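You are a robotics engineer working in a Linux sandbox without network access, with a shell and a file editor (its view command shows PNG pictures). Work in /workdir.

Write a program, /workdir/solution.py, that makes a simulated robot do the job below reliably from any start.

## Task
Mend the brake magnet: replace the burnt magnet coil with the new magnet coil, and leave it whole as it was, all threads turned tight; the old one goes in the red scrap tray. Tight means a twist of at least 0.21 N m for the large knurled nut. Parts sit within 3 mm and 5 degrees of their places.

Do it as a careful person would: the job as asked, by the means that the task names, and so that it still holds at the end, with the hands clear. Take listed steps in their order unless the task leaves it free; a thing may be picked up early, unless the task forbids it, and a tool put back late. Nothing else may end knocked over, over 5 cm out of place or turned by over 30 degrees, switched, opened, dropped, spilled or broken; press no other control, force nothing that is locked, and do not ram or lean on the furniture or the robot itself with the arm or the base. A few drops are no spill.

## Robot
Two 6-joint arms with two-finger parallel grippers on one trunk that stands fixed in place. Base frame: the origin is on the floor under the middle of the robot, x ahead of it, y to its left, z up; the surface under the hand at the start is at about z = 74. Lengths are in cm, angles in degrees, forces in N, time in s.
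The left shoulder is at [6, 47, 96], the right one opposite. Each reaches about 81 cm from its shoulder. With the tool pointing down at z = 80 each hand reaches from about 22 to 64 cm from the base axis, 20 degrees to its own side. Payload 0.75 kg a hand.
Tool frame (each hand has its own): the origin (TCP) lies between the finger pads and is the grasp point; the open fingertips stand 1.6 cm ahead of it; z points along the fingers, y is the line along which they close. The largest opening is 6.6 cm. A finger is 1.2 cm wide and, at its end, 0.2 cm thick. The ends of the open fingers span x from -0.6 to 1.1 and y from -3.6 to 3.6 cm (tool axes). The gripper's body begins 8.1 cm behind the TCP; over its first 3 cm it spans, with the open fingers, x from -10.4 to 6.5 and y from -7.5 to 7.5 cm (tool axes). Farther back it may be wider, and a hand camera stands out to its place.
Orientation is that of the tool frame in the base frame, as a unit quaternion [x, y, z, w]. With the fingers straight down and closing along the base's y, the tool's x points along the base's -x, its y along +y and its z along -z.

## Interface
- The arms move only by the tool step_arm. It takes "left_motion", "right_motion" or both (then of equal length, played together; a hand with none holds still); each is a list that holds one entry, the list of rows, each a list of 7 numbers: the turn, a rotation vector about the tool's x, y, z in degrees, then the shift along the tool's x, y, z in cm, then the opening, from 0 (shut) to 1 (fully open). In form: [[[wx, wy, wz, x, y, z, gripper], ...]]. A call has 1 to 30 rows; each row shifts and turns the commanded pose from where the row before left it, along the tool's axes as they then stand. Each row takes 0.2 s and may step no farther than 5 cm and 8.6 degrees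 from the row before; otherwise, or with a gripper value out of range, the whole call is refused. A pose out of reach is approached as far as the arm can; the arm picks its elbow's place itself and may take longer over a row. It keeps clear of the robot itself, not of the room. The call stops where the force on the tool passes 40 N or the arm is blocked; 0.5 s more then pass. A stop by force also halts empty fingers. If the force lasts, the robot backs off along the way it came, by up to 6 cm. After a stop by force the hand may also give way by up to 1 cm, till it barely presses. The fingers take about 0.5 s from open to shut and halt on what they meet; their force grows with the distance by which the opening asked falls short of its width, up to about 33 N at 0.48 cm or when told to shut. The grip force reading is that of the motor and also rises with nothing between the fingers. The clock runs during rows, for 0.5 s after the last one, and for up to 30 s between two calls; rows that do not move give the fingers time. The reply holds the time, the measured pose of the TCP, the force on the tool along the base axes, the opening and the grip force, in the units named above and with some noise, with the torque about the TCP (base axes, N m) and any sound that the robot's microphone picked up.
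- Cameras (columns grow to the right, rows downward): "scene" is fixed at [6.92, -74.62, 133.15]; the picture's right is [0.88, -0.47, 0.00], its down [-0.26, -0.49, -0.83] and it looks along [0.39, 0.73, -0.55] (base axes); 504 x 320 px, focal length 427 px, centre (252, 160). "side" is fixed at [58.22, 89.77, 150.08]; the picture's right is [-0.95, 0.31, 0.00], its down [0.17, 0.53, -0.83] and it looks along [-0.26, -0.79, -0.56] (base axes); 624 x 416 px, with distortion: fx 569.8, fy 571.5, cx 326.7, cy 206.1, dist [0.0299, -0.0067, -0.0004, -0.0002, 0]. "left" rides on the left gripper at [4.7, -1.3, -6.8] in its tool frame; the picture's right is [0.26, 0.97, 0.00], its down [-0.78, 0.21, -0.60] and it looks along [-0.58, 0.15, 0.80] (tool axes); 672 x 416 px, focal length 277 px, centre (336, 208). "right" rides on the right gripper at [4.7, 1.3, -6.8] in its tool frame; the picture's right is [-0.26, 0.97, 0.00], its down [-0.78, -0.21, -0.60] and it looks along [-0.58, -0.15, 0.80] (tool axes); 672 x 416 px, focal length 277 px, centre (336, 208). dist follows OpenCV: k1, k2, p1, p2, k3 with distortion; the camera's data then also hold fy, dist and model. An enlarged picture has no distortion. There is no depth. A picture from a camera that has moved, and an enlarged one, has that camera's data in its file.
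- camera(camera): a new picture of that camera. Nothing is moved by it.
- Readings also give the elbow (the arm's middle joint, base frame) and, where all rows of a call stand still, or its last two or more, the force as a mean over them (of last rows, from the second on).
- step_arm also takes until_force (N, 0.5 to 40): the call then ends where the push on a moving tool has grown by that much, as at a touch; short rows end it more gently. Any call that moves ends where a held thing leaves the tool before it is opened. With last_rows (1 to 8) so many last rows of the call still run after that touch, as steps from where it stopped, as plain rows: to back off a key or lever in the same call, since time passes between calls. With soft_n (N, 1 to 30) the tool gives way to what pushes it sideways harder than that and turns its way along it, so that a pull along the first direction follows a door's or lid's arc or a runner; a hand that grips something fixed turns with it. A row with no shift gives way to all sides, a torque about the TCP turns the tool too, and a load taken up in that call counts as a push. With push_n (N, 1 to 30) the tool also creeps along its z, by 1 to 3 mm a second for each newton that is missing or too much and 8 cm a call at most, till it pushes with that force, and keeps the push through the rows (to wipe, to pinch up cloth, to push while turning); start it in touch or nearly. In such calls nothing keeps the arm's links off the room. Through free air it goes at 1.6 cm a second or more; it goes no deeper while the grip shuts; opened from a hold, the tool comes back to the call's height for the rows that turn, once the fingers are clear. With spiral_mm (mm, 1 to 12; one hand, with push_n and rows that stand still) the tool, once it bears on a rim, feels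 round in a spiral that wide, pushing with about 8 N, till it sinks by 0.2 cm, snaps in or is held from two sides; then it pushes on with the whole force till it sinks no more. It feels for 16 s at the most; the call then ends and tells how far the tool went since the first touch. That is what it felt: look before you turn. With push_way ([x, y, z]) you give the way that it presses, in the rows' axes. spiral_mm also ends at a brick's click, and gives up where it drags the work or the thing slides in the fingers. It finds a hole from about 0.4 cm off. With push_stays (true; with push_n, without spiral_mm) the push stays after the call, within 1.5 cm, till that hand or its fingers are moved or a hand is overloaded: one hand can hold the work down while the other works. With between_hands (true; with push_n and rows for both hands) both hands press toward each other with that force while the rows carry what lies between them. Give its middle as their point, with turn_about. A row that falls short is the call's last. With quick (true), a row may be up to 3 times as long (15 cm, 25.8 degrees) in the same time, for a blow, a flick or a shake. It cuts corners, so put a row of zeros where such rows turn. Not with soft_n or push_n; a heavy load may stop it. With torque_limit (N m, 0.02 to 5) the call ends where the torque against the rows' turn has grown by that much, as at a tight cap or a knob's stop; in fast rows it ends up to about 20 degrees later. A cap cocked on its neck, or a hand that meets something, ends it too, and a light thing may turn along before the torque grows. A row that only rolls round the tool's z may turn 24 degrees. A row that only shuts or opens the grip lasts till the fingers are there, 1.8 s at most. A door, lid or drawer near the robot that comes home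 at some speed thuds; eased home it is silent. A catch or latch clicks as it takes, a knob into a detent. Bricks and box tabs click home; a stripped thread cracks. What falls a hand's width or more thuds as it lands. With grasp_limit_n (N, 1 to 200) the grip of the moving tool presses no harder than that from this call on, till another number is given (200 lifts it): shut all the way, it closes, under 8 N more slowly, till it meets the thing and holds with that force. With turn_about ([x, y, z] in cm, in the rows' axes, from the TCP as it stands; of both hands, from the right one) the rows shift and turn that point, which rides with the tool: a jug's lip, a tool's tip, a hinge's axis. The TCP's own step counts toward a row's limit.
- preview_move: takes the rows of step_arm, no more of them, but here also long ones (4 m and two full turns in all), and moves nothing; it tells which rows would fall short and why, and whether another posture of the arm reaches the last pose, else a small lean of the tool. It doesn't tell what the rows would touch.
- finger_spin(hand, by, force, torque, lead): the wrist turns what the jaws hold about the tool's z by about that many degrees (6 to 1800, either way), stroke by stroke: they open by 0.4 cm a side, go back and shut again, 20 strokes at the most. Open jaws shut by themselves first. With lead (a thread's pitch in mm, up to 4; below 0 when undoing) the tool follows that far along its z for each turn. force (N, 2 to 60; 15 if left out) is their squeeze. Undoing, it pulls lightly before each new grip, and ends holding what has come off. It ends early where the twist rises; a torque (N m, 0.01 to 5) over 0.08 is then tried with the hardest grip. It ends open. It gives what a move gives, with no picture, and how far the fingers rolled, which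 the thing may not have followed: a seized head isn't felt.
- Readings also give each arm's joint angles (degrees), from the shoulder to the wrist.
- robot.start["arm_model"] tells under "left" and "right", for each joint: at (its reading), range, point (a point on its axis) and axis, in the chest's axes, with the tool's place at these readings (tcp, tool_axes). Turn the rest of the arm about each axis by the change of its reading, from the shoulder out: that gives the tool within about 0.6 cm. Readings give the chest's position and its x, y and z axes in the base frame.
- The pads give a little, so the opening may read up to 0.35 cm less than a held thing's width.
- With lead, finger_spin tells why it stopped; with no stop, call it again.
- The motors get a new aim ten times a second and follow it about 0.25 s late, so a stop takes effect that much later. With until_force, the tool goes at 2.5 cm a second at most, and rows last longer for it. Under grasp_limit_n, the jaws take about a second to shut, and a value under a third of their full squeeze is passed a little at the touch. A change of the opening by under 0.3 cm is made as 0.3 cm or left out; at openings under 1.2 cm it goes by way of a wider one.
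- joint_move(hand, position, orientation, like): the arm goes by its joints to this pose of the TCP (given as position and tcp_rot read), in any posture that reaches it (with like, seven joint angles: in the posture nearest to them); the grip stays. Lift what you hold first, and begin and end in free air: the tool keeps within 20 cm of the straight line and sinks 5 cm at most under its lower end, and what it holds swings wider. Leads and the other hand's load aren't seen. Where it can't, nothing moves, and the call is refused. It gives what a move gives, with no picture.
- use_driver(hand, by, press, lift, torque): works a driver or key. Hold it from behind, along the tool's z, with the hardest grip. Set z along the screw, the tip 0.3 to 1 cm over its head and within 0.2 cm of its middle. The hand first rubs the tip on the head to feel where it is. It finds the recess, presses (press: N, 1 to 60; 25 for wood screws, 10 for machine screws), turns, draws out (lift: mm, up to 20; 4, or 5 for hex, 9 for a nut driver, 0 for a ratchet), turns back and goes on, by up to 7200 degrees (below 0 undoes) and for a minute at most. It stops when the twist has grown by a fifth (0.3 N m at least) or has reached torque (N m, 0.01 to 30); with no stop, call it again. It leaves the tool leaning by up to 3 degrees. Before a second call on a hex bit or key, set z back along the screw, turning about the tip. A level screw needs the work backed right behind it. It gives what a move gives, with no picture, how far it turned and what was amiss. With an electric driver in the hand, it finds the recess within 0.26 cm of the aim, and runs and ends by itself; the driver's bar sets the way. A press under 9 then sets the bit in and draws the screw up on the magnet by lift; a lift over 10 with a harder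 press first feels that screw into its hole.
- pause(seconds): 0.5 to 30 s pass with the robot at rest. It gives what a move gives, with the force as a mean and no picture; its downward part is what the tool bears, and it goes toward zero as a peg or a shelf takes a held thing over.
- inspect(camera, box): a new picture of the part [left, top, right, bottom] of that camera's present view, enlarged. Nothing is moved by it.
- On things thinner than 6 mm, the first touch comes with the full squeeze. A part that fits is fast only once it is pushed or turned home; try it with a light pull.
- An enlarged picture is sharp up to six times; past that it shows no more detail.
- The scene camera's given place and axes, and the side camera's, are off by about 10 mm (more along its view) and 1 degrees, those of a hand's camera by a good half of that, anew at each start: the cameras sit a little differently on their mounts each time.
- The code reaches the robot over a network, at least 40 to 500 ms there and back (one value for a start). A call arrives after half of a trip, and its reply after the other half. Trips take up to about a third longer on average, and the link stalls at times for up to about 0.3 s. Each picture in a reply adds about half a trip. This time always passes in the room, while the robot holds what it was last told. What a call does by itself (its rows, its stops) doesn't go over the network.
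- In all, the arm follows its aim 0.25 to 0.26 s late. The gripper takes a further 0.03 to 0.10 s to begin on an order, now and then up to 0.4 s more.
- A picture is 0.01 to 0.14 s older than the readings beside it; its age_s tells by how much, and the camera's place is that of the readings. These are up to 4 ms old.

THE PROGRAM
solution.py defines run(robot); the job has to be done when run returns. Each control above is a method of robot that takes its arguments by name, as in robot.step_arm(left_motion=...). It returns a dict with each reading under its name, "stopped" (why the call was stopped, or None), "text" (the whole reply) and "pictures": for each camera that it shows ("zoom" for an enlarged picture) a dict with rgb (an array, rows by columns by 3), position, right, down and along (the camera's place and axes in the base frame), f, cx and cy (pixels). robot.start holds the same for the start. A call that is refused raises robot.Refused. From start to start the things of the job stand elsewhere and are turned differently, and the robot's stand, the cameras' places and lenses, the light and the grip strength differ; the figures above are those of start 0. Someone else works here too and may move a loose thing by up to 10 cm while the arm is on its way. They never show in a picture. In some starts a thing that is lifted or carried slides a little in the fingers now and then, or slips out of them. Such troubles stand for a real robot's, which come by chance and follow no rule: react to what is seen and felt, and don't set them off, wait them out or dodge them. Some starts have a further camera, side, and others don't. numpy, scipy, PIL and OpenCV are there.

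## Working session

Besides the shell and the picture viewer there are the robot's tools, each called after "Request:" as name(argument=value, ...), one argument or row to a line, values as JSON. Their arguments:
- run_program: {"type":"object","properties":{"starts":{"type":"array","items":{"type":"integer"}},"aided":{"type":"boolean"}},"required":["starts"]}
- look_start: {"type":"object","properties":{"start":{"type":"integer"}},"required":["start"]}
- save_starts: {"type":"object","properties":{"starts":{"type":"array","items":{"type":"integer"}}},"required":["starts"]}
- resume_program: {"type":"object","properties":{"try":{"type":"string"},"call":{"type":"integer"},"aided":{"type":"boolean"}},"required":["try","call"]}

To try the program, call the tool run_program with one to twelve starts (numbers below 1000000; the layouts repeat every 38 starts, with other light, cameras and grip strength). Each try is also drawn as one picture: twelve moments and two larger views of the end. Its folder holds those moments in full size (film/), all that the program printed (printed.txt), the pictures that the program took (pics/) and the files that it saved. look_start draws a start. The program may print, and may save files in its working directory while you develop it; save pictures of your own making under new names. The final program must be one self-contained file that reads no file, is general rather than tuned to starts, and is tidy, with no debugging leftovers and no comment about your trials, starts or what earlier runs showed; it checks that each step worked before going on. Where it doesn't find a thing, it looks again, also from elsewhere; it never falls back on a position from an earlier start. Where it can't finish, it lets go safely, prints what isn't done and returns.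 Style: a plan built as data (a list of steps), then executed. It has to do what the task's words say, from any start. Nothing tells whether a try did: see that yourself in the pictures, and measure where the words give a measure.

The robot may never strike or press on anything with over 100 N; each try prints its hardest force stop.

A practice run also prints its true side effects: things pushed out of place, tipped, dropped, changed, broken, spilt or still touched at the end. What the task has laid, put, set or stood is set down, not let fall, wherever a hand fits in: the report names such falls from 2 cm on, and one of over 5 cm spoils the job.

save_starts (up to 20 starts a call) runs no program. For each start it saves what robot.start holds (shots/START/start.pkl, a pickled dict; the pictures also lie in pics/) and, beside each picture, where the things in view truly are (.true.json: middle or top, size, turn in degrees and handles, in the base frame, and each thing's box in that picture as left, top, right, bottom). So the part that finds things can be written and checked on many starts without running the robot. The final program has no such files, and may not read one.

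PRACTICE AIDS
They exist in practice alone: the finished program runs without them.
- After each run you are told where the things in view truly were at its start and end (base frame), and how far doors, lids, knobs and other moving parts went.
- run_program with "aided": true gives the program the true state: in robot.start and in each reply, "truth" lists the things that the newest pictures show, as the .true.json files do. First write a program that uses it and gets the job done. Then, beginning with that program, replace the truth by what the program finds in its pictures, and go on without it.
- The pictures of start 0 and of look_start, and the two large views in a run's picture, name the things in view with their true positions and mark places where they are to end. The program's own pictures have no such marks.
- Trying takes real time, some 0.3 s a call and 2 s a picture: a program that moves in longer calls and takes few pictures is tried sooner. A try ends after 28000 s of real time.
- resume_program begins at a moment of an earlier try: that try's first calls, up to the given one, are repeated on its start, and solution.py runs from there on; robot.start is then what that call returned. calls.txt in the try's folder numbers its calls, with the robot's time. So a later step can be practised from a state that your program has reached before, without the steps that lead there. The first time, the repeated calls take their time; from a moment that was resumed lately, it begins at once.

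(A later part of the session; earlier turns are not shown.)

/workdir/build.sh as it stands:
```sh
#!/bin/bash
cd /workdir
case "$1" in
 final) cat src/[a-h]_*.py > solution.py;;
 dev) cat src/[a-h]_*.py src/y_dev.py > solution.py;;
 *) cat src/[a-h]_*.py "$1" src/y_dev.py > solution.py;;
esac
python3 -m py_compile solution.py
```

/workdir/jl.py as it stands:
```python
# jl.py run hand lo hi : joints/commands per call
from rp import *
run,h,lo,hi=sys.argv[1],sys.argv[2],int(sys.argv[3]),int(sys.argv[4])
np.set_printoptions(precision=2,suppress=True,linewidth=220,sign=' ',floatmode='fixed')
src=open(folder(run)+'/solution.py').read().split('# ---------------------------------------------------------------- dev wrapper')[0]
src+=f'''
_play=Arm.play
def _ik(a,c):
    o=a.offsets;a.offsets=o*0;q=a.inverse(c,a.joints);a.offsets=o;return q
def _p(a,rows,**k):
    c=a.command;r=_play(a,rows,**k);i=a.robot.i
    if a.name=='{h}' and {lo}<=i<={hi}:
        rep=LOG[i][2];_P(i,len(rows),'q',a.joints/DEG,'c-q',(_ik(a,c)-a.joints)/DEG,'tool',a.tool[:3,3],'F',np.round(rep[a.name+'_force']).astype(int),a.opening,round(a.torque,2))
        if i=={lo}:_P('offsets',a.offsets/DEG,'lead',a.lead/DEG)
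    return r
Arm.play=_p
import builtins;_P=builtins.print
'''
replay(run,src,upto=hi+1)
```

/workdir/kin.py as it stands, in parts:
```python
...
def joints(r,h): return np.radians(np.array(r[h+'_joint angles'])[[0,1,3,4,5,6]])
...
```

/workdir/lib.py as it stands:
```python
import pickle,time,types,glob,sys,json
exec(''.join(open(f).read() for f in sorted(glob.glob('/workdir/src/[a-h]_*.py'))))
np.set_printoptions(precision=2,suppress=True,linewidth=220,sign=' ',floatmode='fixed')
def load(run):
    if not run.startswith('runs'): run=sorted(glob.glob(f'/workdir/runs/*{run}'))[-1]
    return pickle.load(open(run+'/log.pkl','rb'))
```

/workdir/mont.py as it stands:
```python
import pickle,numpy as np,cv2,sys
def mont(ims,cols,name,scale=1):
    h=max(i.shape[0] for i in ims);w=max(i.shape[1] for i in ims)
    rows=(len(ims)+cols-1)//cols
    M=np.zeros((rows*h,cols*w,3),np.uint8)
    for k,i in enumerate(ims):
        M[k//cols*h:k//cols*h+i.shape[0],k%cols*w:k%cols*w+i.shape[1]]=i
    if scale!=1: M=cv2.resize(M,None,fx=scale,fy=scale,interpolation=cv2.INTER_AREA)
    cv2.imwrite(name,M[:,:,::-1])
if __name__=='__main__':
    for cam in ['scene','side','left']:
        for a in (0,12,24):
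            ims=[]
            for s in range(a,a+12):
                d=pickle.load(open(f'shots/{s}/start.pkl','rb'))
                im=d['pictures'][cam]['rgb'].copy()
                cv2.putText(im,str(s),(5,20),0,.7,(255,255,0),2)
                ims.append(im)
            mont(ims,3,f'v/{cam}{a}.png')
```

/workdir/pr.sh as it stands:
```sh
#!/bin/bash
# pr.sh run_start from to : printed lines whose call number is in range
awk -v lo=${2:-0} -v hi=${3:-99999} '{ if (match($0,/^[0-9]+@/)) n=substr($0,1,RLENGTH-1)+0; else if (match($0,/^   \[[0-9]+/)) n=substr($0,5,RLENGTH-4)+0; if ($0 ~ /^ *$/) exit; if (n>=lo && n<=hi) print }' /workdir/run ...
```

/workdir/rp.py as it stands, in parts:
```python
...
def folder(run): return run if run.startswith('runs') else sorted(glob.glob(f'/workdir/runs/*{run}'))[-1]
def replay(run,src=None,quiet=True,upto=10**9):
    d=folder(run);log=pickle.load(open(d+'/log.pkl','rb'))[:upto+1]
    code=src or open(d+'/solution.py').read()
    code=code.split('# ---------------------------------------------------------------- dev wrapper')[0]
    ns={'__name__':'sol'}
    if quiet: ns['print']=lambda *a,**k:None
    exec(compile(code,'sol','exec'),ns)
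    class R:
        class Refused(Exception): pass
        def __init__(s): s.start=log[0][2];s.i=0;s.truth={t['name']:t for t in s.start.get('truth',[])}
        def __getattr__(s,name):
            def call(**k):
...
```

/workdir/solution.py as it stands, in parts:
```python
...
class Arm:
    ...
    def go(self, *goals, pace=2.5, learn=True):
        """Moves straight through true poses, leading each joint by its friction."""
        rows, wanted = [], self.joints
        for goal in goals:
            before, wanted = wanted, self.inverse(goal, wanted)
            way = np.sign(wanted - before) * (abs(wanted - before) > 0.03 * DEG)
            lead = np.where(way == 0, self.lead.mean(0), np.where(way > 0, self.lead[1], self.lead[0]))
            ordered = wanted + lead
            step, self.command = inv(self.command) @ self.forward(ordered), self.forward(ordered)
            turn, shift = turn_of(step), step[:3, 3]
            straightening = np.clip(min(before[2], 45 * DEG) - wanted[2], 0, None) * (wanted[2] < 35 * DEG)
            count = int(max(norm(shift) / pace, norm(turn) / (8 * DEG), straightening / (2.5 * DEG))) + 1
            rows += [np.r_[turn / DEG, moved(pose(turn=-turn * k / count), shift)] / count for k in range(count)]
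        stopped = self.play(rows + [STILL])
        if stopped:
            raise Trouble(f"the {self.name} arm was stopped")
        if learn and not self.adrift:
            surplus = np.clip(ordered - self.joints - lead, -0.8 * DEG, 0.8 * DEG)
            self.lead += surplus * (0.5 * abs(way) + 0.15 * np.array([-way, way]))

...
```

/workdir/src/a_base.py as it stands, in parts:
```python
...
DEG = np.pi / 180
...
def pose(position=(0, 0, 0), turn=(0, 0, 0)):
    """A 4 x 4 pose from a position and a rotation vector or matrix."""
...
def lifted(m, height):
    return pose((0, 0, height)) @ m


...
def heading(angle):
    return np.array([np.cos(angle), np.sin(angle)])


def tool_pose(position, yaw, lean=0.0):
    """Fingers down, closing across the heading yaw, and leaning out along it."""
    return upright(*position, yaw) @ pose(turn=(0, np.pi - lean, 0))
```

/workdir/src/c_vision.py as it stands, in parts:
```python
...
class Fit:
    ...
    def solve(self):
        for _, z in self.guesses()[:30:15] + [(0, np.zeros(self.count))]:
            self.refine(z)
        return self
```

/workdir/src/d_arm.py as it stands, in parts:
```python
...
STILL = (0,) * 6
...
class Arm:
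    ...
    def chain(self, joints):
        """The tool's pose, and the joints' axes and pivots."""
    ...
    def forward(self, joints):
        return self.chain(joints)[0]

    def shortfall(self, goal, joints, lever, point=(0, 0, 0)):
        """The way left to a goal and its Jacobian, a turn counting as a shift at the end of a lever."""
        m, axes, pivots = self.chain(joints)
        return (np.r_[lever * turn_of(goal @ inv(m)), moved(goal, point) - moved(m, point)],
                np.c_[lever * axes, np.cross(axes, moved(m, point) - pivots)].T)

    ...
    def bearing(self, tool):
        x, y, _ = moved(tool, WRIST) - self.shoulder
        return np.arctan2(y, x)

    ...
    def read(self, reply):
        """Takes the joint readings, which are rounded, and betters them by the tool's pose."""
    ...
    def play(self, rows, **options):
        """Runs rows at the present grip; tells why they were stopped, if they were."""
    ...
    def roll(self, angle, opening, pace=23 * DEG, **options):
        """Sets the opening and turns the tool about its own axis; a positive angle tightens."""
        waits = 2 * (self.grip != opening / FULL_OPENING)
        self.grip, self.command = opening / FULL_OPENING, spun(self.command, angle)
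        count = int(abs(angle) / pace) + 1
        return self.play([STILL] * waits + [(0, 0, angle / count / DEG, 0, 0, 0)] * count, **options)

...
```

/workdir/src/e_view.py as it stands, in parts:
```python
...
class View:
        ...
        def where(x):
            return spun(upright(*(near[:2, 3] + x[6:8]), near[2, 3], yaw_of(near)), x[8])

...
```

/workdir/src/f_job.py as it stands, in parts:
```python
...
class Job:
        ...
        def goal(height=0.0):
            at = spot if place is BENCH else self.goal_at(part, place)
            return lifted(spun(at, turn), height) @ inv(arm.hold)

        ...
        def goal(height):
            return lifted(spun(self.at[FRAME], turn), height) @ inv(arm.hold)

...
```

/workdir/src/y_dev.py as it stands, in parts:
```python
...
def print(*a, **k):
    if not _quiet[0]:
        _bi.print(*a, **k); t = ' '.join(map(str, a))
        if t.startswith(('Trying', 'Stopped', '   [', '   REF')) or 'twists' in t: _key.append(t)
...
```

Request:
run_program(
  starts=[9],
  aided=true,
)

```text
start 9: the program ran to its end; ended at 108 s after 33 calls; force stops 0; side effects: none; picture: runs/020_start9/film.png
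truly, at the start (base frame, cm): brake magnet frame middle [42.6, -3.1, 78.7], turned -62.0 degrees; new magnet coil middle [36.8, 14.3, 76.5], turned -33.0 degrees; yoke plate middle [44.0, -2.4, 81.8], turned -62.0 degrees; large knurled nut middle [42.6, -3.1, 83.4], turned -62.0 degrees; burnt magnet coil middle [42.6, -3.1, 78.7], turned -62.0 degrees; scrap top [39.5, 32.0, 74.4], turned -90.0 degrees; red scrap tray middle [39.5, 32.0, 75.5], turned -90.0 degrees; leaflet middle [62.7, 2.7, 87.3], turned -89.0 degrees
truly, at the end (base frame, cm): brake magnet frame middle [42.6, -3.1, 78.7], turned -62.0 degrees; new magnet coil middle [36.8, 14.3, 76.5], turned -33.0 degrees; yoke plate middle [44.0, -2.4, 81.8], turned -62.0 degrees; large knurled nut middle [42.6, -3.1, 83.4], turned -62.0 degrees; burnt magnet coil middle [42.6, -3.1, 78.7], turned -62.0 degrees; scrap top [39.5, 32.0, 74.4], turned -90.0 degrees; leaflet middle [62.7, 2.7, 87.3], turned -89.0 degrees; red scrap tray middle [39.5, 32.0, 75.5], turned -90.0 degrees
```

```bash
cd /workdir && ./pr.sh 020_start9; python3 - <<'EOF'
from lib import *
log=load('018_start9')
class R: start=log[0][2]
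a=Arm(R,'right'); 
prev=max(i for i in range(136) if 'right_position' in log[i][2])
a.read(log[prev][2]); c=a.forward(a.joints); q=a.joints
for r in np.array(log[136][1]['right_motion'][0]):
    c=c@pose(r[3:6],r[:3]*DEG)
    for _ in range(30):
        e,J=a.shortfall(c,q,10); q=q+np.linalg.solve(J.T@J+.05*np.eye(6),J.T@e)
    print(r[:6],q/DEG)
a.read(log[136][2]);print(a.joints/DEG)
EOF
```

```text
[  5.98 -47.01  96.  ]
near elbow 111.1 radial -0.04 side 0.09 z -0.00
far 40 3.5 elbow 51.2 radial -0.03 side 0.16 z 0.24
 back elbow 58.9 radial -0.07 side 0.14 z -1.05
 out elbow 51.5 radial -0.05 side 0.06 z 0.15
near 3.5 elbow 111.1 radial 0.09 side 0.03 z 0.06
far 35 1.0 elbow 45.8 radial -0.07 side -0.22 z 0.28
 back elbow 58.3 radial -0.05 side -0.15 z -0.97
 out elbow 45.3 radial 0.01 side -0.11 z 0.21
near 1.0 elbow 111.2 radial 0.21 side 0.15 z -0.14
far 35 3.5 elbow 46.3 radial -0.00 side 0.21 z 0.01
 back elbow 58.7 radial -0.04 side 0.12 z -1.07
 out elbow 46.5 radial -0.06 side 0.12 z 0.14
near 3.5 elbow 111.0 radial 0.24 side 0.07 z -0.06
far 30 1.0 elbow 40.3 radial 0.03 side -0.21 z 0.31
 back elbow 58.4 radial -0.07 side -0.17 z -1.00
 out elbow 40.3 radial 0.06 side -0.20 z 0.20
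near 1.0 elbow 110.9 radial 0.18 side 0.09 z -0.02
far 30 3.5 elbow 40.9 radial -0.00 side -0.16 z 0.16
 back elbow 58.5 radial -0.02 side -0.16 z -1.03
 out elbow 40.9 radial -0.01 side -0.17 z 0.15
near 3.5 elbow 111.0 radial 0.31 side 0.18 z -0.09
far elbow 45.6 radial -0.00 side -0.29 z 0.20
swing elbow 47.5 radial -0.23 side -0.09 z 0.01
swing elbow 45.3 radial 0.05 side 0.32 z 0.28
swing elbow 45.9 radial 0.01 side -0.13 z 0.09
swing elbow 45.7 radial 0.09 side 0.17 z 0.21
up elbow 46.8 radial 0.05 side 0.09 z -1.05
down elbow 46.6 radial -0.32 side -0.08 z 0.35
[-1.56 -1.42 -0.20  0.81  0.03  0.32] [ 31.99 -27.07 117.78   2.54  86.19  29.50]
[-0.17  0.26 -5.32 -0.38  3.15  1.15] [ 38.02 -22.85 116.36   2.50  83.27  30.06]
[-0.17  0.26 -5.32 -0.68  3.09  1.15] [ 43.01 -18.15 114.22   2.51  80.65  29.61]
[-0.17  0.26 -5.32 -0.97  3.01  1.16] [ 47.16 -13.12 111.37   2.57  78.43  28.32]
[-0.17  0.26 -5.32 -1.25  2.91  1.16] [ 50.63  -7.84 107.82   2.66  76.71  26.36]
[-0.17  0.26 -5.32 -1.52  2.77  1.16] [ 53.55  -2.39 103.57   2.78  75.53  23.87]
[-0.17  0.26 -5.32 -1.77  2.62  1.16] [ 56.04   3.21  98.60   2.91  74.96  20.96]
[-0.17  0.26 -5.32 -2.02  2.44  1.16] [ 58.17   8.97  92.87   3.04  75.02  17.73]
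[-0.42 -1.56 -5.38 -2.26  2.30  1.17] [ 60.24  13.82  87.97   2.85  73.35  14.46]
[-0.42 -1.56 -5.38 -2.43  2.07  1.25] [ 62.02  18.88  82.40   2.72  72.16  10.91]
[-0.42 -1.56 -5.38 -2.58  1.82  1.33] [ 63.55  24.20  76.05   2.67  71.51   7.10]
[-0.42 -1.56 -5.38 -2.70  1.57  1.42] [ 64.87  29.89  68.70   2.71  71.52   3.08]
[-0.42 -1.56 -5.38 -2.80  1.30  1.50] [66.00 36.16 59.94  2.85 72.38 -1.12]
[-0.42 -1.56 -5.38 -2.86  1.02  1.59] [66.97 43.46 48.85  3.10 74.57 -5.44]
[-0.42 -1.56 -5.38 -2.90  0.74  1.67] [67.81 53.49 32.04  3.43 79.80 -9.71]
[ 0.28 -1.19  0.22  0.36 -0.17  1.03] [67.68 51.16 38.81  3.46 74.16 -9.87]
[ 0.00  0.00  0.00  0.00  0.00  0.00] [67.68 51.16 38.81  3.46 74.16 -9.87]
[67.59 52.45 36.80  2.87 75.74 -9.69]
```

```bash
cd /workdir && ./pr.sh 018_start35 12 260 170 | grep -v "confirm .* 1 m0.[6-9]\|lower True"; ./pr.sh 018_start9 218 229 170 | grep lower
```

```text
31@66 settle 0.15 miss [-0.13 -0.18 -0.41]
59@134 comes_off True z 87.20
62@142 check_hold m0.62/0.62/78 [ 0.01  0.01  2.07] [-0.01  0.01  0.03] [ 0.14 -2.96  0.  ] rel [  8.12 -14.45   3.46] tilt 3.3 yaw 67.3 T[44.3, -20.7, 78.3] 15.0 4
Done: take off the nut
67@148 plan ===== yoke plate > bench right lean 14 turn 0 [ 41. -30.]
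77@161 settle 0.1 miss [ 0.13  0.11  0.17]
82@169 check_hold m0.73/0.73/179 [ 1.56  0.01  1.82] [-0.07  0.01 -0.16] [ 0.01 -0.29 -0.22] rel [ 10.75 -25.41   3.39] tilt 0.7 yaw 67.8 T[40.6, -30.0, 77.8] -61.0 0
Done: take off the yoke plate
90@178 plan ===== burnt coil > bench right lean 14 turn 25 [ 36.   9.]
94@184 confirm magnet frame r 1 m0.56/0.56/464 [47.21 -3.56] -38.8 T[47.1, -4.1, 78.7] -128.0 0
104@198 settle 0.5 miss [-0.14 -0.08 -0.73]
106@202 check_hold m0.48/0.48/201 [ 1.14 -0.02  4.18] [-0.09 -0.02 -0.03] [-0.66 -2.19 -0.01] rel [-16.21   2.62   2.77] tilt 1.5 yaw 128.5 T[36.2, 8.2, 79.3] -24.0 1
112@210 confirm burnt coil r 1 m0.53/0.53/235 [ 36.16   9.07] 90.1 T[36.3, 8.7, 76.5] -23.0 0
112@210 plan ===== burnt coil > scrap tray left lean 0 turn 270 
121@226 settle 0.5 miss [-0.11  0.16 -0.59]
123@229 check_hold m0.62/0.62/190 [-0.06 -0.01  4.25] [ 0.06 -0.01  0.05] [ 0.19 -1.31  0.  ] rel [-12.71  18.78  10.46] tilt 0.9 yaw 10.6 T[49.2, 18.6, 86.9] -51.0 0
125@232 check_hold m0.55/0.55/190 [-0.05 -0.02  4.24] [-0.01 -0.01  0.01] [-0.02  0.13  0.  ] rel [-11.15  17.76   3.58] tilt 0.4 yaw 10.9 T[49.7, 16.7, 80.0] -51.0 1
Done: put the burnt coil in the scrap tray
130@238 plan ===== new coil > magnet frame right lean 14 turn 0 
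135@247 confirm new coil r 1 m0.56/0.56/242 [ 54.01 -31.38] -0.0 T[53.6, -32.0, 76.5] -70.0 0
143@256 settle 0.1 miss [-0.47 -0.17 -0.58]
Trying again, because the fingers do not get round the new coil
146@260 spot new coil True [ 53.96 -31.38] -0.0 T[53.6, -32.0, 76.5] -70.0 0
146@260 plan ===== new coil > magnet frame right lean 14 turn 315 
150@265 confirm new coil r 1 m0.53/0.53/239 [ 53.98 -31.4 ] -0.0 T[53.6, -32.0, 76.5] -70.0 0
156@275 check_hold m0.59/0.59/205 [ 1.15 -0.03  4.29] [-0.07 -0.03 -0.14] [-0.38  0.1   0.  ] rel [-1.39 -0.46 13.4 ] tilt 0.7 yaw 24.7 T[45.9, -3.6, 89.9] -39.0 1
162@280 check_hold m0.57/0.57/205 [ 1.11 -0.05  4.31] [ 0.04 -0.02 -0.01] [-0.6  -2.22 -0.01] rel [  0.28   0.03  10.18] tilt 2.7 yaw 24.8 T[47.4, -4.2, 86.5] -38.0 0
168@287 settle 0.05 miss [ 0.01 -0.11 -0.32]
181@306 confirm magnet frame r 1 m0.56/0.56/499 [47.13 -3.45] -38.5 T[47.1, -4.1, 78.7] -128.0 0
181@306 check_seat m0.73/0.73/232 [-0.03  0.02  0.07] [ 0.21  0.08 -0.  ] T[47.1, -4.1, 78.7] -38.0 0
Done: fit the new coil
181@306 plan ===== yoke plate > magnet frame right lean 14 turn 0 
183@311 confirm yoke plate r 1 m1.00/1.00/240 [ 41.   -30.08] 29.5 T[41.9, -29.8, 74.5] -60.0 0
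190@320 settle 0.5 miss [ 0.27  0.2   0.59]
192@324 check_hold m0.82/0.82/178 [ 1.57 -0.    1.71] [-0.12 -0.   -0.06] [ 0.02  0.47  0.1 ] rel [-1.24 -0.15 12.55] tilt 2.0 yaw 0.4 T[47.4, -4.2, 87.1] -128.0 2
197@329 check_hold m0.79/0.79/177 [ 1.57 -0.    1.71] [ 0.  0.  0.] [ 0.14 -0.01  0.01] rel [  0.08   0.22  10.41] tilt 1.5 yaw 0.1 T[48.5, -5.0, 84.8] -129.0 2
200@332 settle 0.05 miss [-0.    0.03 -0.05]
213@359 confirm magnet frame r 1 m0.59/0.59/455 [47.38 -3.52] -39.2 T[47.1, -4.1, 78.7] -128.0 0
213@359 check_seat m0.60/0.60/197 [ 0.04  0.01 -0.02] [-0.01 -1.   -0.1 ] T[48.4, -5.1, 81.8] -128.0 0
Done: refit the yoke plate
213@359 plan ===== knurled nut > magnet frame right lean 0 turn 0 
217@365 confirm knurled nut r 1 m0.56/0.56/105 [ 44.91 -20.13] 30.2 T[44.5, -20.6, 75.0] 16.0 0
228@380 check_hold m0.81/0.81/75 [ 0.03  0.01  2.08] [-0.03  0.01  0.02] [-0.04 -0.9  -0.  ] rel [ 0.44 -1.37 13.03] tilt 1.0 yaw 89.4 T[46.7, -5.3, 88.1] 37.0 0
234@386 check_hold m0.72/0.72/76 [ 0.06  0.01  2.06] [-0.03  0.    0.02] [-0.01  0.54  0.  ] rel [ 0.19 -0.01 10.26] tilt 2.2 yaw -119.7 T[47.3, -4.3, 85.3] -172.0 2
240@393 settle 0.05 miss [ 0.04  0.03  0.04]
244@400 comes_off True z 87.13
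245@403 screw_on False twists [-0.05  0.02 -0.   -0.01 -0.01  0.03 -0.  ]
250@408 check_hold m0.71/0.71/75 [ 0.06  0.01  2.05] [ 0.    0.    0.01] [ 0.   -0.28  0.  ] rel [  0.08   0.13  10.37] tilt 2.3 yaw -119.6 T[47.3, -4.1, 85.3] -172.0 2
256@415 settle 0.05 miss [ 0.01  0.03  0.22]
260@422 comes_off False z 85.21
221@439 lower True to 9.15 rel [ 0.14  0.13  9.01] tilt 0.5 yaw 0.2
222@441 lower True to 8.27 rel [ 0.04  0.14  8.25] tilt 0.2 yaw -0.2
226@453 lower True to 7.38 rel [ 0.07  0.15  7.41] tilt 0.4 yaw -0.3
```

```bash
cd /workdir && python3 jl.py 018_start35 right 134 143 | cut -c1-200;  python3 jl.py 018_start35 right 200 211 | cut -c1-200; python3 jl.py 018_start9 right 219 227 | cut -c1-200
```

```text
134 4 q [19.91 31.67 94.38 -8.44 41.39 20.85] c-q [-0.12  0.50 -0.72 -0.90 -0.52  0.35] tool [ 53.59 -31.43  81.42] F [-6 -3  2] 6.59 -0.01
offsets [-0.05  0.52 -1.06  1.85 -0.02  3.26] lead [[-0.12 -2.51  0.59 -0.46 -1.17 -0.38]
 [ 0.15 -0.35  1.53  0.02 -0.91 -0.06]]
136 2 q [19.90 32.09 94.03 -8.85 41.37 21.37] c-q [ 0.20  0.60 -0.93 -0.78  0.03  0.11] tool [ 53.74 -31.48  81.22] F [-7 -2  1] 6.59 -0.03
137 2 q [19.90 32.45 93.49 -8.70 41.66 20.88] c-q [ 0.23  0.52 -0.91 -0.96  0.19  0.11] tool [ 53.88 -31.41  81.16] F [-8 -4  1] 6.59 0.01
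138 3 q [20.05 35.84 94.55 -9.60 38.03 22.24] c-q [ 0.11  0.60 -0.12 -0.80 -0.31  0.11] tool [ 53.45 -31.50  77.95] F [ 2  0  4] 6.59 -0.05
139 2 q [19.94 36.03 93.38 -8.87 38.13 21.87] c-q [-0.12  0.49 -0.78 -0.82  0.01  0.12] tool [ 54.08 -31.22  78.33] F [-7 -2  1] 6.59 0.01
140 2 q [19.94 35.16 93.72 -9.35 38.26 21.73] c-q [ 0.02 -1.25  0.28 -1.22 -0.52  0.58] tool [ 54.11 -31.32  78.94] F [ 9  4 -5] 6.59 0.09
141 2 q [19.95 36.22 93.74 -9.91 37.69 22.48] c-q [ 0.01  0.52 -1.02 -0.76 -0.08  0.04] tool [ 54.01 -31.44  78.05] F [-7 -2  2] 6.59 0.04
142 2 q [19.99 35.67 93.39 -9.36 37.86 22.30] c-q [-0.02 -1.34 -0.74 -0.66  0.32 -0.21] tool [ 54.28 -31.20  78.67] F [ 0  1 -5] 6.59 0.07
143 3 q [19.99 36.37 94.05 -9.63 38.27 22.18] c-q [-0.16  0.30 -0.07 -0.83  0.05 -0.24] tool [ 53.56 -31.54  77.72] F [-1  0  2] 6.59 0.04
200 2 q [ 50.42  60.99  29.68 -16.22  88.56  86.43] c-q [ 0.02 -3.07  1.98 -0.35 -1.19 -0.08] tool [47.95 -4.29 85.74] F [15 18 -4] 3.96 0.01
offsets [-0.08  0.35 -0.82  1.67 -0.09  3.61] lead [[-0.05 -3.35  1.07 -0.47 -1.75  0.03]
 [ 0.19 -1.38  2.66 -0.34 -1.09  0.30]]
201 5 q [ 50.39  61.80  28.18 -16.09  88.90  86.12] c-q [-0.08 -1.04  1.65 -0.31 -1.12 -0.00] tool [48.09 -4.09 85.68] F [-11 -14  -3] 3.96 0.02
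202 2 q [ 50.48  61.73  28.47 -16.35  88.68  86.16] c-q [-0.17 -0.72  2.74 -0.10 -1.54  0.17] tool [48.09 -4.09 85.63] F [ 3  5  7] 3.96 0.02
203 18 q [ 50.37  61.26  28.53 -16.10  88.52  86.38] c-q [ 0.18 -2.28  1.99 -0.35 -1.29 -0.25] tool [48.18 -4.03 86.07] F [ 4  4 -3] 3.96 -0.03
204 18 q [ 50.32  61.38  29.10 -16.06  88.36  86.23] c-q [ 0.23 -2.40  1.42 -0.39 -1.13 -0.10] tool [48.11 -4.17 85.64] F [ 3  5 -5] 3.96 -0.03
205 18 q [ 50.32  61.74  29.10 -16.03  88.72  85.83] c-q [ 0.23 -2.76  1.43 -0.42 -1.49  0.31] tool [47.98 -4.31 85.26] F [11 15 -2] 3.96 0.1
206 5 q [ 50.37  62.27  28.85 -16.18  88.59  85.62] c-q [ 0.17 -0.65  0.98 -0.32 -1.83  0.84] tool [48.00 -4.29 84.85] F [-2 -1  5] 3.96 0.16
207 2 q [ 50.35  62.51  30.34 -16.11  87.35  86.49] c-q [ 0.08 -0.65  0.88 -0.28 -0.74  0.03] tool [47.91 -4.40 83.81] F [-6 -8 -1] 3.96 0.01
208 2 q [ 50.35  63.06  29.20 -16.10  87.85  86.08] c-q [ 0.07 -0.59  0.63 -0.34 -1.16  0.57] tool [47.97 -4.30 83.84] F [-14 -16  -1] 3.96 0.06
209 2 q [ 50.37  63.43  28.75 -16.14  88.05  86.05] c-q [ 0.06 -0.72  1.08 -0.31 -2.01  0.65] tool [47.98 -4.29 83.70] F [-2  0  5] 3.96 0.13
210 18 q [ 50.34  63.27  29.51 -16.01  87.40  86.44] c-q [ 0.21 -2.59  1.02 -0.43 -1.27  0.07] tool [47.96 -4.29 83.45] F [12 15 -6] 3.96 0.03
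211 2 q [ 50.35  63.29  28.86 -16.01  87.47  86.37] c-q [ 0.20 -2.61  1.66 -0.43 -1.33  0.14] tool [48.08 -4.13 83.77] F [ 1  1 -5] 5.66 0.02
219 4 q [49.71 48.54 52.76 -1.12 71.97 18.45] c-q [ 0.06  1.18 -0.33 -0.61 -0.05  0.48] tool [43.82 -2.40 85.73] F [ 0  0  8] 3.95 0.03
offsets [ 0.76  0.36 -0.70 -1.28 -0.17  2.74] lead [[-0.18 -1.39 -0.86 -0.77 -0.05  0.03]
 [ 0.07  0.56 -0.43 -0.34 -0.08  0.45]]
220 2 q [49.71 48.99 52.18 -1.13 72.10 18.80] c-q [-0.06  0.87  0.46 -0.17 -0.53  0.15] tool [43.91 -2.31 85.59] F [ -8 -11   6] 3.96 0.03
221 18 q [49.79 49.08 52.91 -1.00 71.48 18.40] c-q [-0.02 -0.28 -0.83 -0.30  0.27  0.11] tool [43.73 -2.32 85.11] F [ 4  6 -3] 3.95 -0.02
222 5 q [49.79 49.61 53.36 -0.92 70.84 18.85] c-q [-0.27  0.65 -0.23 -0.60 -0.15  0.13] tool [43.65 -2.37 84.35] F [-5 -5  0] 3.95 -0.02
223 3 q [49.80 49.99 53.73 -0.98 69.98 18.78] c-q [-0.27  0.85  0.03 -0.78 -0.50 -0.17] tool [43.69 -2.34 83.80] F [-1  0  6] 3.95 -0.02
224 2 q [49.79 49.97 53.84 -0.96 69.76 18.64] c-q [-0.27  1.04  0.08 -0.59 -0.61 -0.02] tool [43.70 -2.32 83.76] F [-2 -1  7] 3.95 -0.04
225 18 q [49.81 49.81 54.32 -0.82 69.21 18.41] c-q [-0.04  0.12 -0.94 -0.51  0.10  0.21] tool [43.65 -2.28 83.68] F [-4 -6 -3] 3.95 0.04
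226 18 q [49.89 50.05 54.18 -1.24 69.39 19.18] c-q [-0.13 -0.12 -0.80 -0.09 -0.06 -0.57] tool [43.66 -2.34 83.51] F [-5 -6 -4] 3.95 -0.03
227 2 q [49.88 50.07 53.35 -0.98 69.87 18.51] c-q [-0.11 -0.14  0.04 -0.35 -0.54  0.11] tool [43.75 -2.13 83.93] F [-4 -7 -2] 5.65 0.0
```

```bash
cd /workdir && cat > exp/e21.py <<'EOF'

def run(robot):
    a = Arm(robot, 'right'); b = Arm(robot, 'left')
    def show(tag, a=a):
        m = a.forward(a.joints); be = a.bearing(m); d = m[:3, 3] - a.command[:3, 3]
        e, J = a.shortfall(a.command, a.joints, 10)
        print(tag, 'e%.0f' % (a.joints[2] / DEG), 'r %.2f s %.2f z %.2f' % (d[:2] @ heading(be), d[:2] @ heading(be + np.pi / 2), d[2]), np.linalg.solve(J, e) / DEG)
    def at(e, bearing, z=91, yaw=None):
        dist = 60.6 * np.cos((e - 10.5) * DEG / 2)
        return tool_pose((*(a.shoulder[:2] + np.sqrt(dist ** 2 - (z + 20 - a.shoulder[2]) ** 2) * heading(bearing * DEG)), z), (bearing if yaw is None else yaw) * DEG)
    def go(g, tag, pace=3.5): a.go(g, pace=pace, learn=False); show(tag)
    def probe():
        go(at(35, 46, 88), ' far'); go(at(40, 46, 88), ' back', .5); go(at(35, 46, 88), ' out', .5); go(at(100, 30, 104, 0), ' near'); go(at(110, 30, 104, 0), ' nearer')
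    def anchor(goal):
        q = a.joints / DEG
        r = a.read(robot.joint_move(hand='right', position=goal[:3, 3].tolist(), orientation=Rotation.from_matrix(goal[:3, :3]).as_quat().tolist(), like=np.insert(q, 2, 0).tolist()))
        a.command = goal; show('anchored t%.1f' % r['time']); a.play([STILL]); show('still')
    a.lead[:] = 0
    probe()
    anchor(a.command); probe()
    anchor(lifted(a.command, 1)); probe()
    anchor(lifted(a.command, -1)); probe()
    b.go(lifted(b.tool, 3), learn=False); print(b.roll(40 * DEG, 6.6, torque_limit=0.02)); print(b.play([(0, 0, 0, 0, 0, -1)] * 4, until_force=0.5))
    a.read(robot.pause(seconds=.5)); show('after the other arm stopped'); probe()
EOF
./build.sh exp/e21.py
```

```text
(no output)
```

Request:
run_program(
  starts=[35],
  aided=true,
)

```text
start 35: the program ran to its end; ended at 56 s after 35 calls; force stops 0; side effects: none; picture: runs/021_start35/film.png
truly, at the start (base frame, cm): brake magnet frame middle [47.1, -4.1, 78.7], turned -128.0 degrees; new magnet coil middle [53.6, -32.0, 76.5], turned -70.0 degrees; yoke plate middle [48.3, -5.1, 81.8], turned -128.0 degrees; large knurled nut middle [47.1, -4.1, 83.4], turned -128.0 degrees; burnt magnet coil middle [47.1, -4.1, 78.7], turned -128.0 degrees; scrap top [49.5, 17.0, 74.4], turned -90.0 degrees; red scrap tray middle [49.5, 17.0, 75.5], turned -90.0 degrees; leaflet middle [70.3, -20.3, 87.3], turned -94.0 degrees
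truly, at the end (base frame, cm): brake magnet frame middle [47.1, -4.1, 78.7], turned -128.0 degrees; new magnet coil middle [53.6, -32.0, 76.5], turned -70.0 degrees; yoke plate middle [48.3, -5.1, 81.8], turned -128.0 degrees; large knurled nut middle [47.1, -4.1, 83.4], turned -128.0 degrees; burnt magnet coil middle [47.1, -4.1, 78.7], turned -128.0 degrees; scrap top [49.5, 17.0, 74.4], turned -90.0 degrees; red scrap tray middle [49.5, 17.0, 75.5], turned -90.0 degrees
                                                                                                                                                                                                                                                                                                                                                                                                                                                                                                                                                                                                                                                                                                                                                                                                                                                                                                                                                                                                                                                                                                                                                                                                                                                                                                                                                                                                                                                                                                                                                                                                                                                                                                                                                                                                                                                                                                                                                                                             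                                                                                                                                                                                                                                                                                                                                                                                                                                                                                
   [29 step_arm t=45.8] stopped in row 1 (left hand): the force on the tool changed by as much as was asked; the c []
```

```bash
cd /workdir && ./pr.sh 021_start35
```

```text
 far e34 r 0.15 s 0.27 z 0.04 [-0.3  -0.95  1.93  0.11 -1.1  -0.51]
 back e39 r -0.08 s 0.28 z -1.49 [-0.32 -2.47  1.89  0.13 -1.13 -0.54]
 out e34 r 0.09 s 0.19 z 0.11 [-0.22 -0.5   1.18  0.11 -0.73 -0.32]
 near e100 r 0.42 s 0.12 z -0.38 [-0.12 -0.87  0.24 -0.16  0.59  0.36]
 nearer e111 r 0.19 s 0.10 z -0.12 [-0.03 -0.21 -0.03 -0.24  0.51 -0.  ]
anchored t10.9 e111 r 0.11 s 0.09 z -0.13 [ 0.   -0.21 -0.06 -0.26  0.29  0.14]
still e111 r 0.10 s 0.09 z -0.15 [-0.   -0.2  -0.1  -0.26  0.32  0.14]
 far e36 r -0.28 s -0.36 z -0.77 [ 0.31 -0.6  -0.32  0.13 -0.2   0.  ]
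 back e40 r -0.45 s -0.19 z -2.30 [ 0.14 -2.56  0.47  0.15 -0.5  -0.07]
 out e37 r -0.35 s -0.19 z -0.81 [ 0.14 -0.21 -1.16  0.16  0.3   0.03]
 near e100 r 0.47 s 0.01 z -0.73 [-0.08 -1.81  0.62  0.1  -0.04  0.24]
 nearer e110 r 0.28 s -0.02 z -0.37 [-0.02 -1.25  0.45  0.11 -0.18  0.19]
anchored t21.8 e110 r -0.12 s -0.02 z -0.97 [-0.06 -1.12 -0.85  0.15  0.17  0.15]
still e110 r -0.13 s -0.03 z -0.93 [-0.09 -1.03 -0.85  0.2   0.16  0.13]
 far e38 r -0.40 s -0.14 z -0.90 [ 0.14  0.26 -2.23  0.    1.12 -0.17]
 back e41 r -0.50 s -0.16 z -2.45 [ 0.14 -2.34 -0.25  0.07  0.07  0.03]
 out e37 r -0.39 s -0.14 z -0.93 [ 0.11  0.01 -1.81  0.07  0.79  0.01]
 near e100 r 0.33 s -0.11 z -0.72 [ 0.19 -1.52  0.3   0.    0.03  0.3 ]
 nearer e110 r 0.34 s -0.06 z -0.46 [ 0.07 -1.39  0.41  0.07 -0.01 -0.16]
anchored t32.6 e112 r -0.01 s -0.07 z -0.45 [ 0.17 -1.05  0.09 -0.03 -0.48 -0.05]
still e112 r -0.02 s -0.07 z -0.48 [ 0.17 -1.04  0.02 -0.03 -0.42 -0.06]
 far e38 r -0.44 s 0.07 z -0.80 [-0.12  0.46 -2.42  0.14  1.13 -0.22]
 back e41 r -0.53 s 0.06 z -2.20 [-0.08 -2.13 -0.19  0.06 -0.22 -0.03]
 out e36 r -0.30 s 0.05 z -0.84 [-0.09 -0.62 -0.41  0.12 -0.16 -0.04]
 near e101 r 0.06 s 0.03 z -0.67 [-0.05 -1.01 -0.18  0.    0.01  0.05]
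 nearer e110 r 0.28 s 0.02 z -0.42 [-0.12 -1.26  0.37  0.1  -0.1  -0.02]
None
   [29 step_arm t=45.8] stopped in row 1 (left hand): the force on the tool changed by as much as was asked; the c []
stopped in row 1 (left hand): the force on the tool changed by as much as was asked; the commanded pose now lies on the row's line, as far along as the tool got
after the other arm stopped e110 r 0.21 s 0.01 z -0.42 [-0.06 -1.2   0.3   0.04 -0.19 -0.06]
 far e35 r -0.22 s -0.07 z -0.99 [ 0.03 -1.05  0.14  0.12 -0.3  -0.18]
 back e39 r -0.32 s -0.06 z -2.51 [ 0.03 -3.5   1.88  0.07 -1.21 -0.18]
 out e34 r -0.06 s -0.08 z -0.94 [ 0.05 -1.99  2.06  0.08 -1.37 -0.15]
 near e100 r 0.44 s 0.05 z -0.71 [-0.16 -1.88  0.73  0.13 -0.26  0.17]
 nearer e110 r 0.46 s 0.06 z -0.42 [-0.16 -1.66  0.75  0.06 -0.17  0.16]
```

```bash
cd /workdir && cat > t22.py <<'EOF'
from rp import *
data={}
for run in sys.argv[1:]:
    src=open(folder(run)+'/solution.py').read().split('# ---------------------------------------------------------------- dev wrapper')[0]
    src=src.replace("        stopped = self.play(rows + [STILL])\n","        q0=self.joints\n        stopped = self.play(rows + [STILL])\n        REC.append(dict(i=self.robot.i,arm=self.name,c=ordered,q=self.joints,q0=q0,way=way,lead=lead,wanted=wanted,before=before,learn=learn,stopped=stopped,held=self.held and self.held.name,n=len(goals)))\n")
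    src+='\nREC=[]\n'
    ns=replay(run,src)
    stops=[i for i,e in enumerate(ns['LOG']) if e[2].get('stopped')]
    data[run]=(ns['REC'],stops,{k:v for k,v in ns['LOG'][0][2].items()})
    print(run,len(ns['REC']),flush=True)
pickle.dump(data,open(f'rec_{sys.argv[1]}.pkl','wb'))
EOF
(python3 t22.py 017_start3 018_start9 & python3 t22.py 018_start0 018_start35; wait)
```

```text
018_start0 130
017_start3 140
018_start35 198
018_start9 182
```

```bash
cd /workdir && cat > t23.py <<'EOF'
from lib import *
from scipy.optimize import minimize
data={}
for f in glob.glob('rec_*.pkl'): data.update(pickle.load(open(f,'rb')))
W={None:0,'knurled nut':.8,'yoke plate':2.4,'new coil':5,'burnt coil':5}
seqs=[]
for run,(rec,stops,start) in data.items():
    class R: pass
    R.start=start
    for name in ('left','right'):
        Arm.find_mount=lambda s,p:np.eye(4)
        a=Arm(R,name);seq=[];last=0
        for r in rec:
            if r['arm']!=name: continue
            m,axes,piv=a.chain(r['q'])
            J=np.c_[axes,np.cross(axes,m[:3,3]-piv)].T
            S=np.c_[axes,np.cross(axes,np.array([40,0,90.])-piv)].T
            r['Ji']=inv(J);r['Si']=inv(S);r['J']=J;r['load']=J[5]*W[r['held']]/100
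            r['reset']=any(last<=s<r['i'] for s in stops);last=r['i']
            r['moved']=(r['q']-r['q0'])*r['way']>.03*DEG
            if r['n']>1: r['moved']=r['way']!=0
            seq.append(r)
        seqs.append((run,name,seq))
def evaluate(pred):
    out=[]
    for run,name,seq in seqs:
        f=pred();e=[]
        for r in seq:
            p=f.predict(r)
            if r['learn'] and not r['stopped']:
                y=r['c']-r['q'];err=(y-p)*r['moved']
                e.append(np.r_[err/DEG,(r['J']@err)[3:],r['n']>1]);f.update(r,y)
        out+=e
    return np.array(out)
def report(tag,o):
    print(tag,'rms',np.sqrt((o[:,:9]**2).mean(0)),'small moves xyz',np.sqrt((o[o[:,9]==0,6:9]**2).mean(0)),'median',np.median(abs(o[o[:,9]==0,6:9]),0),len(o))
class Used:
    def predict(s,r): return r['lead']
    def update(s,r,y): pass
report('used',evaluate(Used))
def simple(g,h,clip=.8):
    class S:
        def __init__(s): s.lead=np.array([[-0.2, -1.4, -0.4, 0.2, -0.3, -0.1], [0.1, 0.1, 0.6, 0.3, 0.2, 0.1]]) * DEG
        def predict(s,r): w=r['way'];s.p=np.where(w==0,s.lead.mean(0),np.where(w>0,s.lead[1],s.lead[0]));return s.p
        def update(s,r,y): w=r['way'];s.lead+=np.clip(y-s.p,-clip*DEG,clip*DEG)*(g*abs(w)+h*np.array([-w,w]))
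    return S
for g,h in ((.35,.35),(.5,.15),(.3,.1),(.4,.25)): report(f'simple {g} {h}',evaluate(simple(g,h)))
def kalman(p,useE=True,useload=True):
    cart,cr,jn,qb,qd,qw,qE=np.exp(p)
    class K:
        def __init__(s):
            s.x=np.r_[[0,-.6,.1,0,0,0],[.15,.8,.5,.1,.3,.1],np.zeros(6),[0,0,0,0,0,0]]*DEG
            s.x[12:18]=[0,-.3*DEG,-.3*DEG,0,0,0]
            s.P=np.diag(np.r_[np.array([.1,.4,.3,.2,.2,.2])*DEG,np.array([.1,.3,.2,.1,.15,.1])*DEG,np.array([0,.15,.3,.3,.3,0])*DEG*useload,np.array([.5*DEG]*3+[.3]*3)*useE]**2)
        def predict(s,r):
            s.H=np.c_[np.eye(6),np.diag(r['way']),np.diag(r['load'])*useload,r['Si']*useE]
            d=abs(r['q']-r['q0'])[:3].max()
            s.P+=np.diag(np.r_[[qb*DEG+qd*d]*6,[qw*DEG+qw*d]*6,np.zeros(6),(np.array([.5*DEG]*3+[.3]*3)*(r['reset']+qE))]**2)
            return s.H@s.x
        def update(s,r,y):
            k=r['way']!=0
            if not k.any(): return
            Rn=r['Ji']@np.diag([cr*DEG]*3+[cart]*3)**2@r['Ji'].T+np.eye(6)*(jn*DEG)**2
            H=s.H[k];G=s.P@H.T@inv(H@s.P@H.T+Rn[k][:,k]);s.x=s.x+G@(y[k]-H@s.x);s.P=s.P-G@H@s.P
            kalman.last=s
    return K
p0=np.log([.1,.1,.15,.03,.005,.02,.05])
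def cost(p,**k):
    o=evaluate(kalman(p,**k));return np.sqrt(.01+(o[:,6:9]**2).sum(1)).mean()
for k in (dict(),dict(useE=False),dict(useload=False),dict(useE=False,useload=False)):
    r=minimize(lambda p:cost(p,**k),p0,method='Nelder-Mead',options=dict(maxfev=150))
    print(k,np.round(np.exp(r.x),3).tolist());report('kalman',evaluate(kalman(r.x,**k)));print(kalman.last.x/DEG)
EOF
python3 t23.py
```

```text
used rms [ 0.10  0.51  0.75  0.28  0.46  0.26  0.26  0.18  0.38] small moves xyz [ 0.24  0.18  0.33] median [ 0.09  0.09  0.14] 521
simple 0.35 0.35 rms [ 0.10  0.58  0.81  0.30  0.49  0.28  0.29  0.21  0.45] small moves xyz [ 0.28  0.21  0.39] median [ 0.10  0.09  0.15] 521
simple 0.5 0.15 rms [ 0.10  0.51  0.75  0.27  0.46  0.26  0.26  0.18  0.38] small moves xyz [ 0.24  0.18  0.33] median [ 0.09  0.09  0.13] 521
simple 0.3 0.1 rms [ 0.09  0.53  0.75  0.29  0.47  0.28  0.23  0.17  0.39] small moves xyz [ 0.22  0.17  0.34] median [ 0.09  0.09  0.15] 521
simple 0.4 0.25 rms [ 0.10  0.55  0.78  0.29  0.47  0.27  0.27  0.20  0.42] small moves xyz [ 0.26  0.20  0.36] median [ 0.09  0.09  0.14] 521
{} [0.072, 0.383, 0.146, 0.04, 0.001, 0.001, 0.098]
kalman rms [ 0.08  0.33  0.39  0.21  0.31  0.27  0.12  0.12  0.31] small moves xyz [ 0.11  0.12  0.28] median [ 0.07  0.07  0.11] 521
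[  0.14  -1.33  -0.20  -0.26  -0.04   0.08   0.14   0.85   0.30   0.13   0.13   0.14   0.00   0.24   0.13   0.05   0.05   0.00  -1.14   0.84  -0.40  -1.82 -18.89 -74.04]
{'useE': False} [0.025, 0.083, 0.052, 0.037, 0.005, 0.0, 0.144]
kalman rms [ 0.10  0.43  0.60  0.24  0.41  0.23  0.18  0.14  0.33] small moves xyz [ 0.15  0.14  0.30] median [ 0.06  0.07  0.11] 521
[-0.03 -0.19  0.10 -0.32  0.00  0.37  0.14  0.85  0.29  0.13  0.13  0.13  0.00  0.26  0.10  0.02  0.28  0.00  0.00  0.00  0.00  0.00  0.00  0.00]
{'useload': False} [0.303, 0.251, 0.144, 0.102, 0.002, 0.0, 0.404]
kalman rms [ 0.08  0.33  0.40  0.23  0.33  0.29  0.12  0.12  0.30] small moves xyz [ 0.12  0.12  0.27] median [ 0.07  0.07  0.12] 521
[   0.14   -1.94   -0.28   -0.47    0.22    0.05    0.14    0.85    0.30    0.11    0.17    0.13    0.00   -0.30   -0.30    0.00    0.00    0.00   -1.26    1.24   -0.55   -2.02  -15.03 -109.81]
{'useE': False, 'useload': False} [0.134, 0.306, 0.032, 0.094, 0.025, 0.0, 3.975]
kalman rms [ 0.10  0.45  0.60  0.23  0.42  0.23  0.17  0.14  0.34] small moves xyz [ 0.15  0.14  0.30] median [ 0.06  0.07  0.12] 521
[-0.04 -0.22  0.06 -0.33 -0.01  0.35  0.13  0.86  0.28  0.11  0.14  0.14  0.00 -0.30 -0.30  0.00  0.00  0.00  0.00  0.00  0.00  0.00  0.00  0.00]
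```

```bash
cd /workdir && python3 - <<'EOF'
src=open('t23.py').read().split("p0=np.log")[0]
exec(src.replace("report('used'","#").replace("for g,h in ((.35","#"))
for p in ([.08,.2,.14,.04,.001,.003,.05],[.08,.2,.14,.04,.001,.003,.02],[.08,.2,.14,.04,1e-6,1e-6,.1],[.08,.2,.14,.02,1e-6,1e-6,.1],[.08,.2,.14,1e-4,1e-6,1e-6,.1],[.08,.2,.14,1e-4,1e-6,1e-6,.2]):
    report(p,evaluate(kalman(np.log(p))))
K=kalman(np.log([.08,.2,.14,.04,.001,.003,.1]))
for run,name,seq in seqs:
    f=K();big=[]
    for r in seq:
        p=f.predict(r)
        if r['learn'] and not r['stopped']:
            y=r['c']-r['q'];err=(y-p)*r['moved'];f.update(r,y);z=(r['J']@err)[5]
            if abs(z)>.45: big.append(f"{r['i']}:{z:.1f}{(r['held'] or ' ')[0]}{r['n']}")
    print(run,name,f.x[:18]/DEG,*big)
EOF
```

```text
[0.08, 0.2, 0.14, 0.04, 0.001, 0.003, 0.05] rms [ 0.09  0.34  0.40  0.19  0.31  0.24  0.12  0.12  0.32] small moves xyz [ 0.12  0.12  0.29] median [ 0.07  0.06  0.11] 521
[0.08, 0.2, 0.14, 0.04, 0.001, 0.003, 0.02] rms [ 0.09  0.34  0.40  0.19  0.32  0.24  0.13  0.12  0.32] small moves xyz [ 0.12  0.12  0.29] median [ 0.07  0.07  0.11] 521
[0.08, 0.2, 0.14, 0.04, 1e-06, 1e-06, 0.1] rms [ 0.08  0.33  0.39  0.19  0.32  0.26  0.12  0.12  0.30] small moves xyz [ 0.11  0.11  0.28] median [ 0.06  0.06  0.11] 521
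[0.08, 0.2, 0.14, 0.02, 1e-06, 1e-06, 0.1] rms [ 0.08  0.33  0.40  0.21  0.32  0.26  0.12  0.12  0.30] small moves xyz [ 0.11  0.11  0.28] median [ 0.06  0.07  0.12] 521
[0.08, 0.2, 0.14, 0.0001, 1e-06, 1e-06, 0.1] rms [ 0.08  0.33  0.40  0.22  0.32  0.27  0.12  0.12  0.30] small moves xyz [ 0.11  0.11  0.28] median [ 0.07  0.07  0.12] 521
[0.08, 0.2, 0.14, 0.0001, 1e-06, 1e-06, 0.2] rms [ 0.08  0.34  0.41  0.23  0.32  0.29  0.12  0.12  0.31] small moves xyz [ 0.11  0.11  0.28] median [ 0.06  0.07  0.11] 521
018_start0 left [-0.00 -0.34 -0.21 -0.01 -0.09  0.14  0.16  0.94  0.35  0.08  0.21  0.12  0.00  0.15  0.07 -0.00 -0.04  0.00] 83:2.0b1 84:0.5b1
018_start0 right [ 0.12 -0.91 -0.29 -0.30 -0.25  0.25  0.18  0.91  0.35  0.15  0.14  0.12  0.00  0.23  0.25 -0.00  0.01  0.00] 18:-0.5 1 61:0.6y4 67:-0.6 2 95:-0.5 4 107:0.9n1 108:1.0n1 130:-0.5 1 147:0.5y1
018_start35 left [-0.02 -0.60  0.07 -0.06 -0.05 -0.08  0.15  0.73  0.43  0.15  0.28  0.10  0.00  0.07 -0.01 -0.01  0.01  0.00] 122:1.2b4
018_start35 right [ 0.11 -1.31 -0.09 -0.11  0.08  0.11  0.16  0.86  0.16  0.09  0.14  0.09  0.00  0.17  0.19  0.13  0.05  0.00] 12:2.1 4 14:-0.8 1 16:0.7 1 21:0.9 1 23:0.6 1 31:0.5 1 55:0.5 1 72:0.6 1 80:1.2y1 89:-0.8 2 95:-0.7 1 103:0.9b1 104:0.5b1 182:-0.5 4 191:-0.7y4 194:0.6y1 196:0.5y1 199:0.7y1 221:-0.5 1 231:0.6k1 302:-1.6 2
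017_start3 left [-0.02 -0.43  0.05 -0.04 -0.12 -0.02  0.17  0.73  0.32  0.13  0.26  0.11  0.00 -0.06  0.11 -0.02 -0.01  0.00] 99:1.0b4
017_start3 right [ 0.06 -0.98 -0.27 -0.17 -0.15  0.15  0.17  0.81  0.34  0.07  0.19  0.02  0.00  0.14  0.16  0.01  0.08  0.00] 61:1.1y1 178:0.5k4
018_start9 left [-0.06 -0.58  0.03 -0.06 -0.36  0.10  0.07  0.84  0.37  0.18  0.16  0.10  0.00  0.13 -0.05 -0.00 -0.00  0.00]
018_start9 right [ 0.12 -1.42 -0.29 -0.23 -0.02  0.08  0.15  0.85  0.36  0.12  0.19  0.09  0.00  0.25  0.14  0.06  0.04  0.00] 62:0.7y1 82:1.0b1 83:0.5b1 87:-0.5b1 136:-1.6 4 140:1.7 1 141:0.7 1 145:1.4n1 181:0.9n1 235:-0.5 1
```

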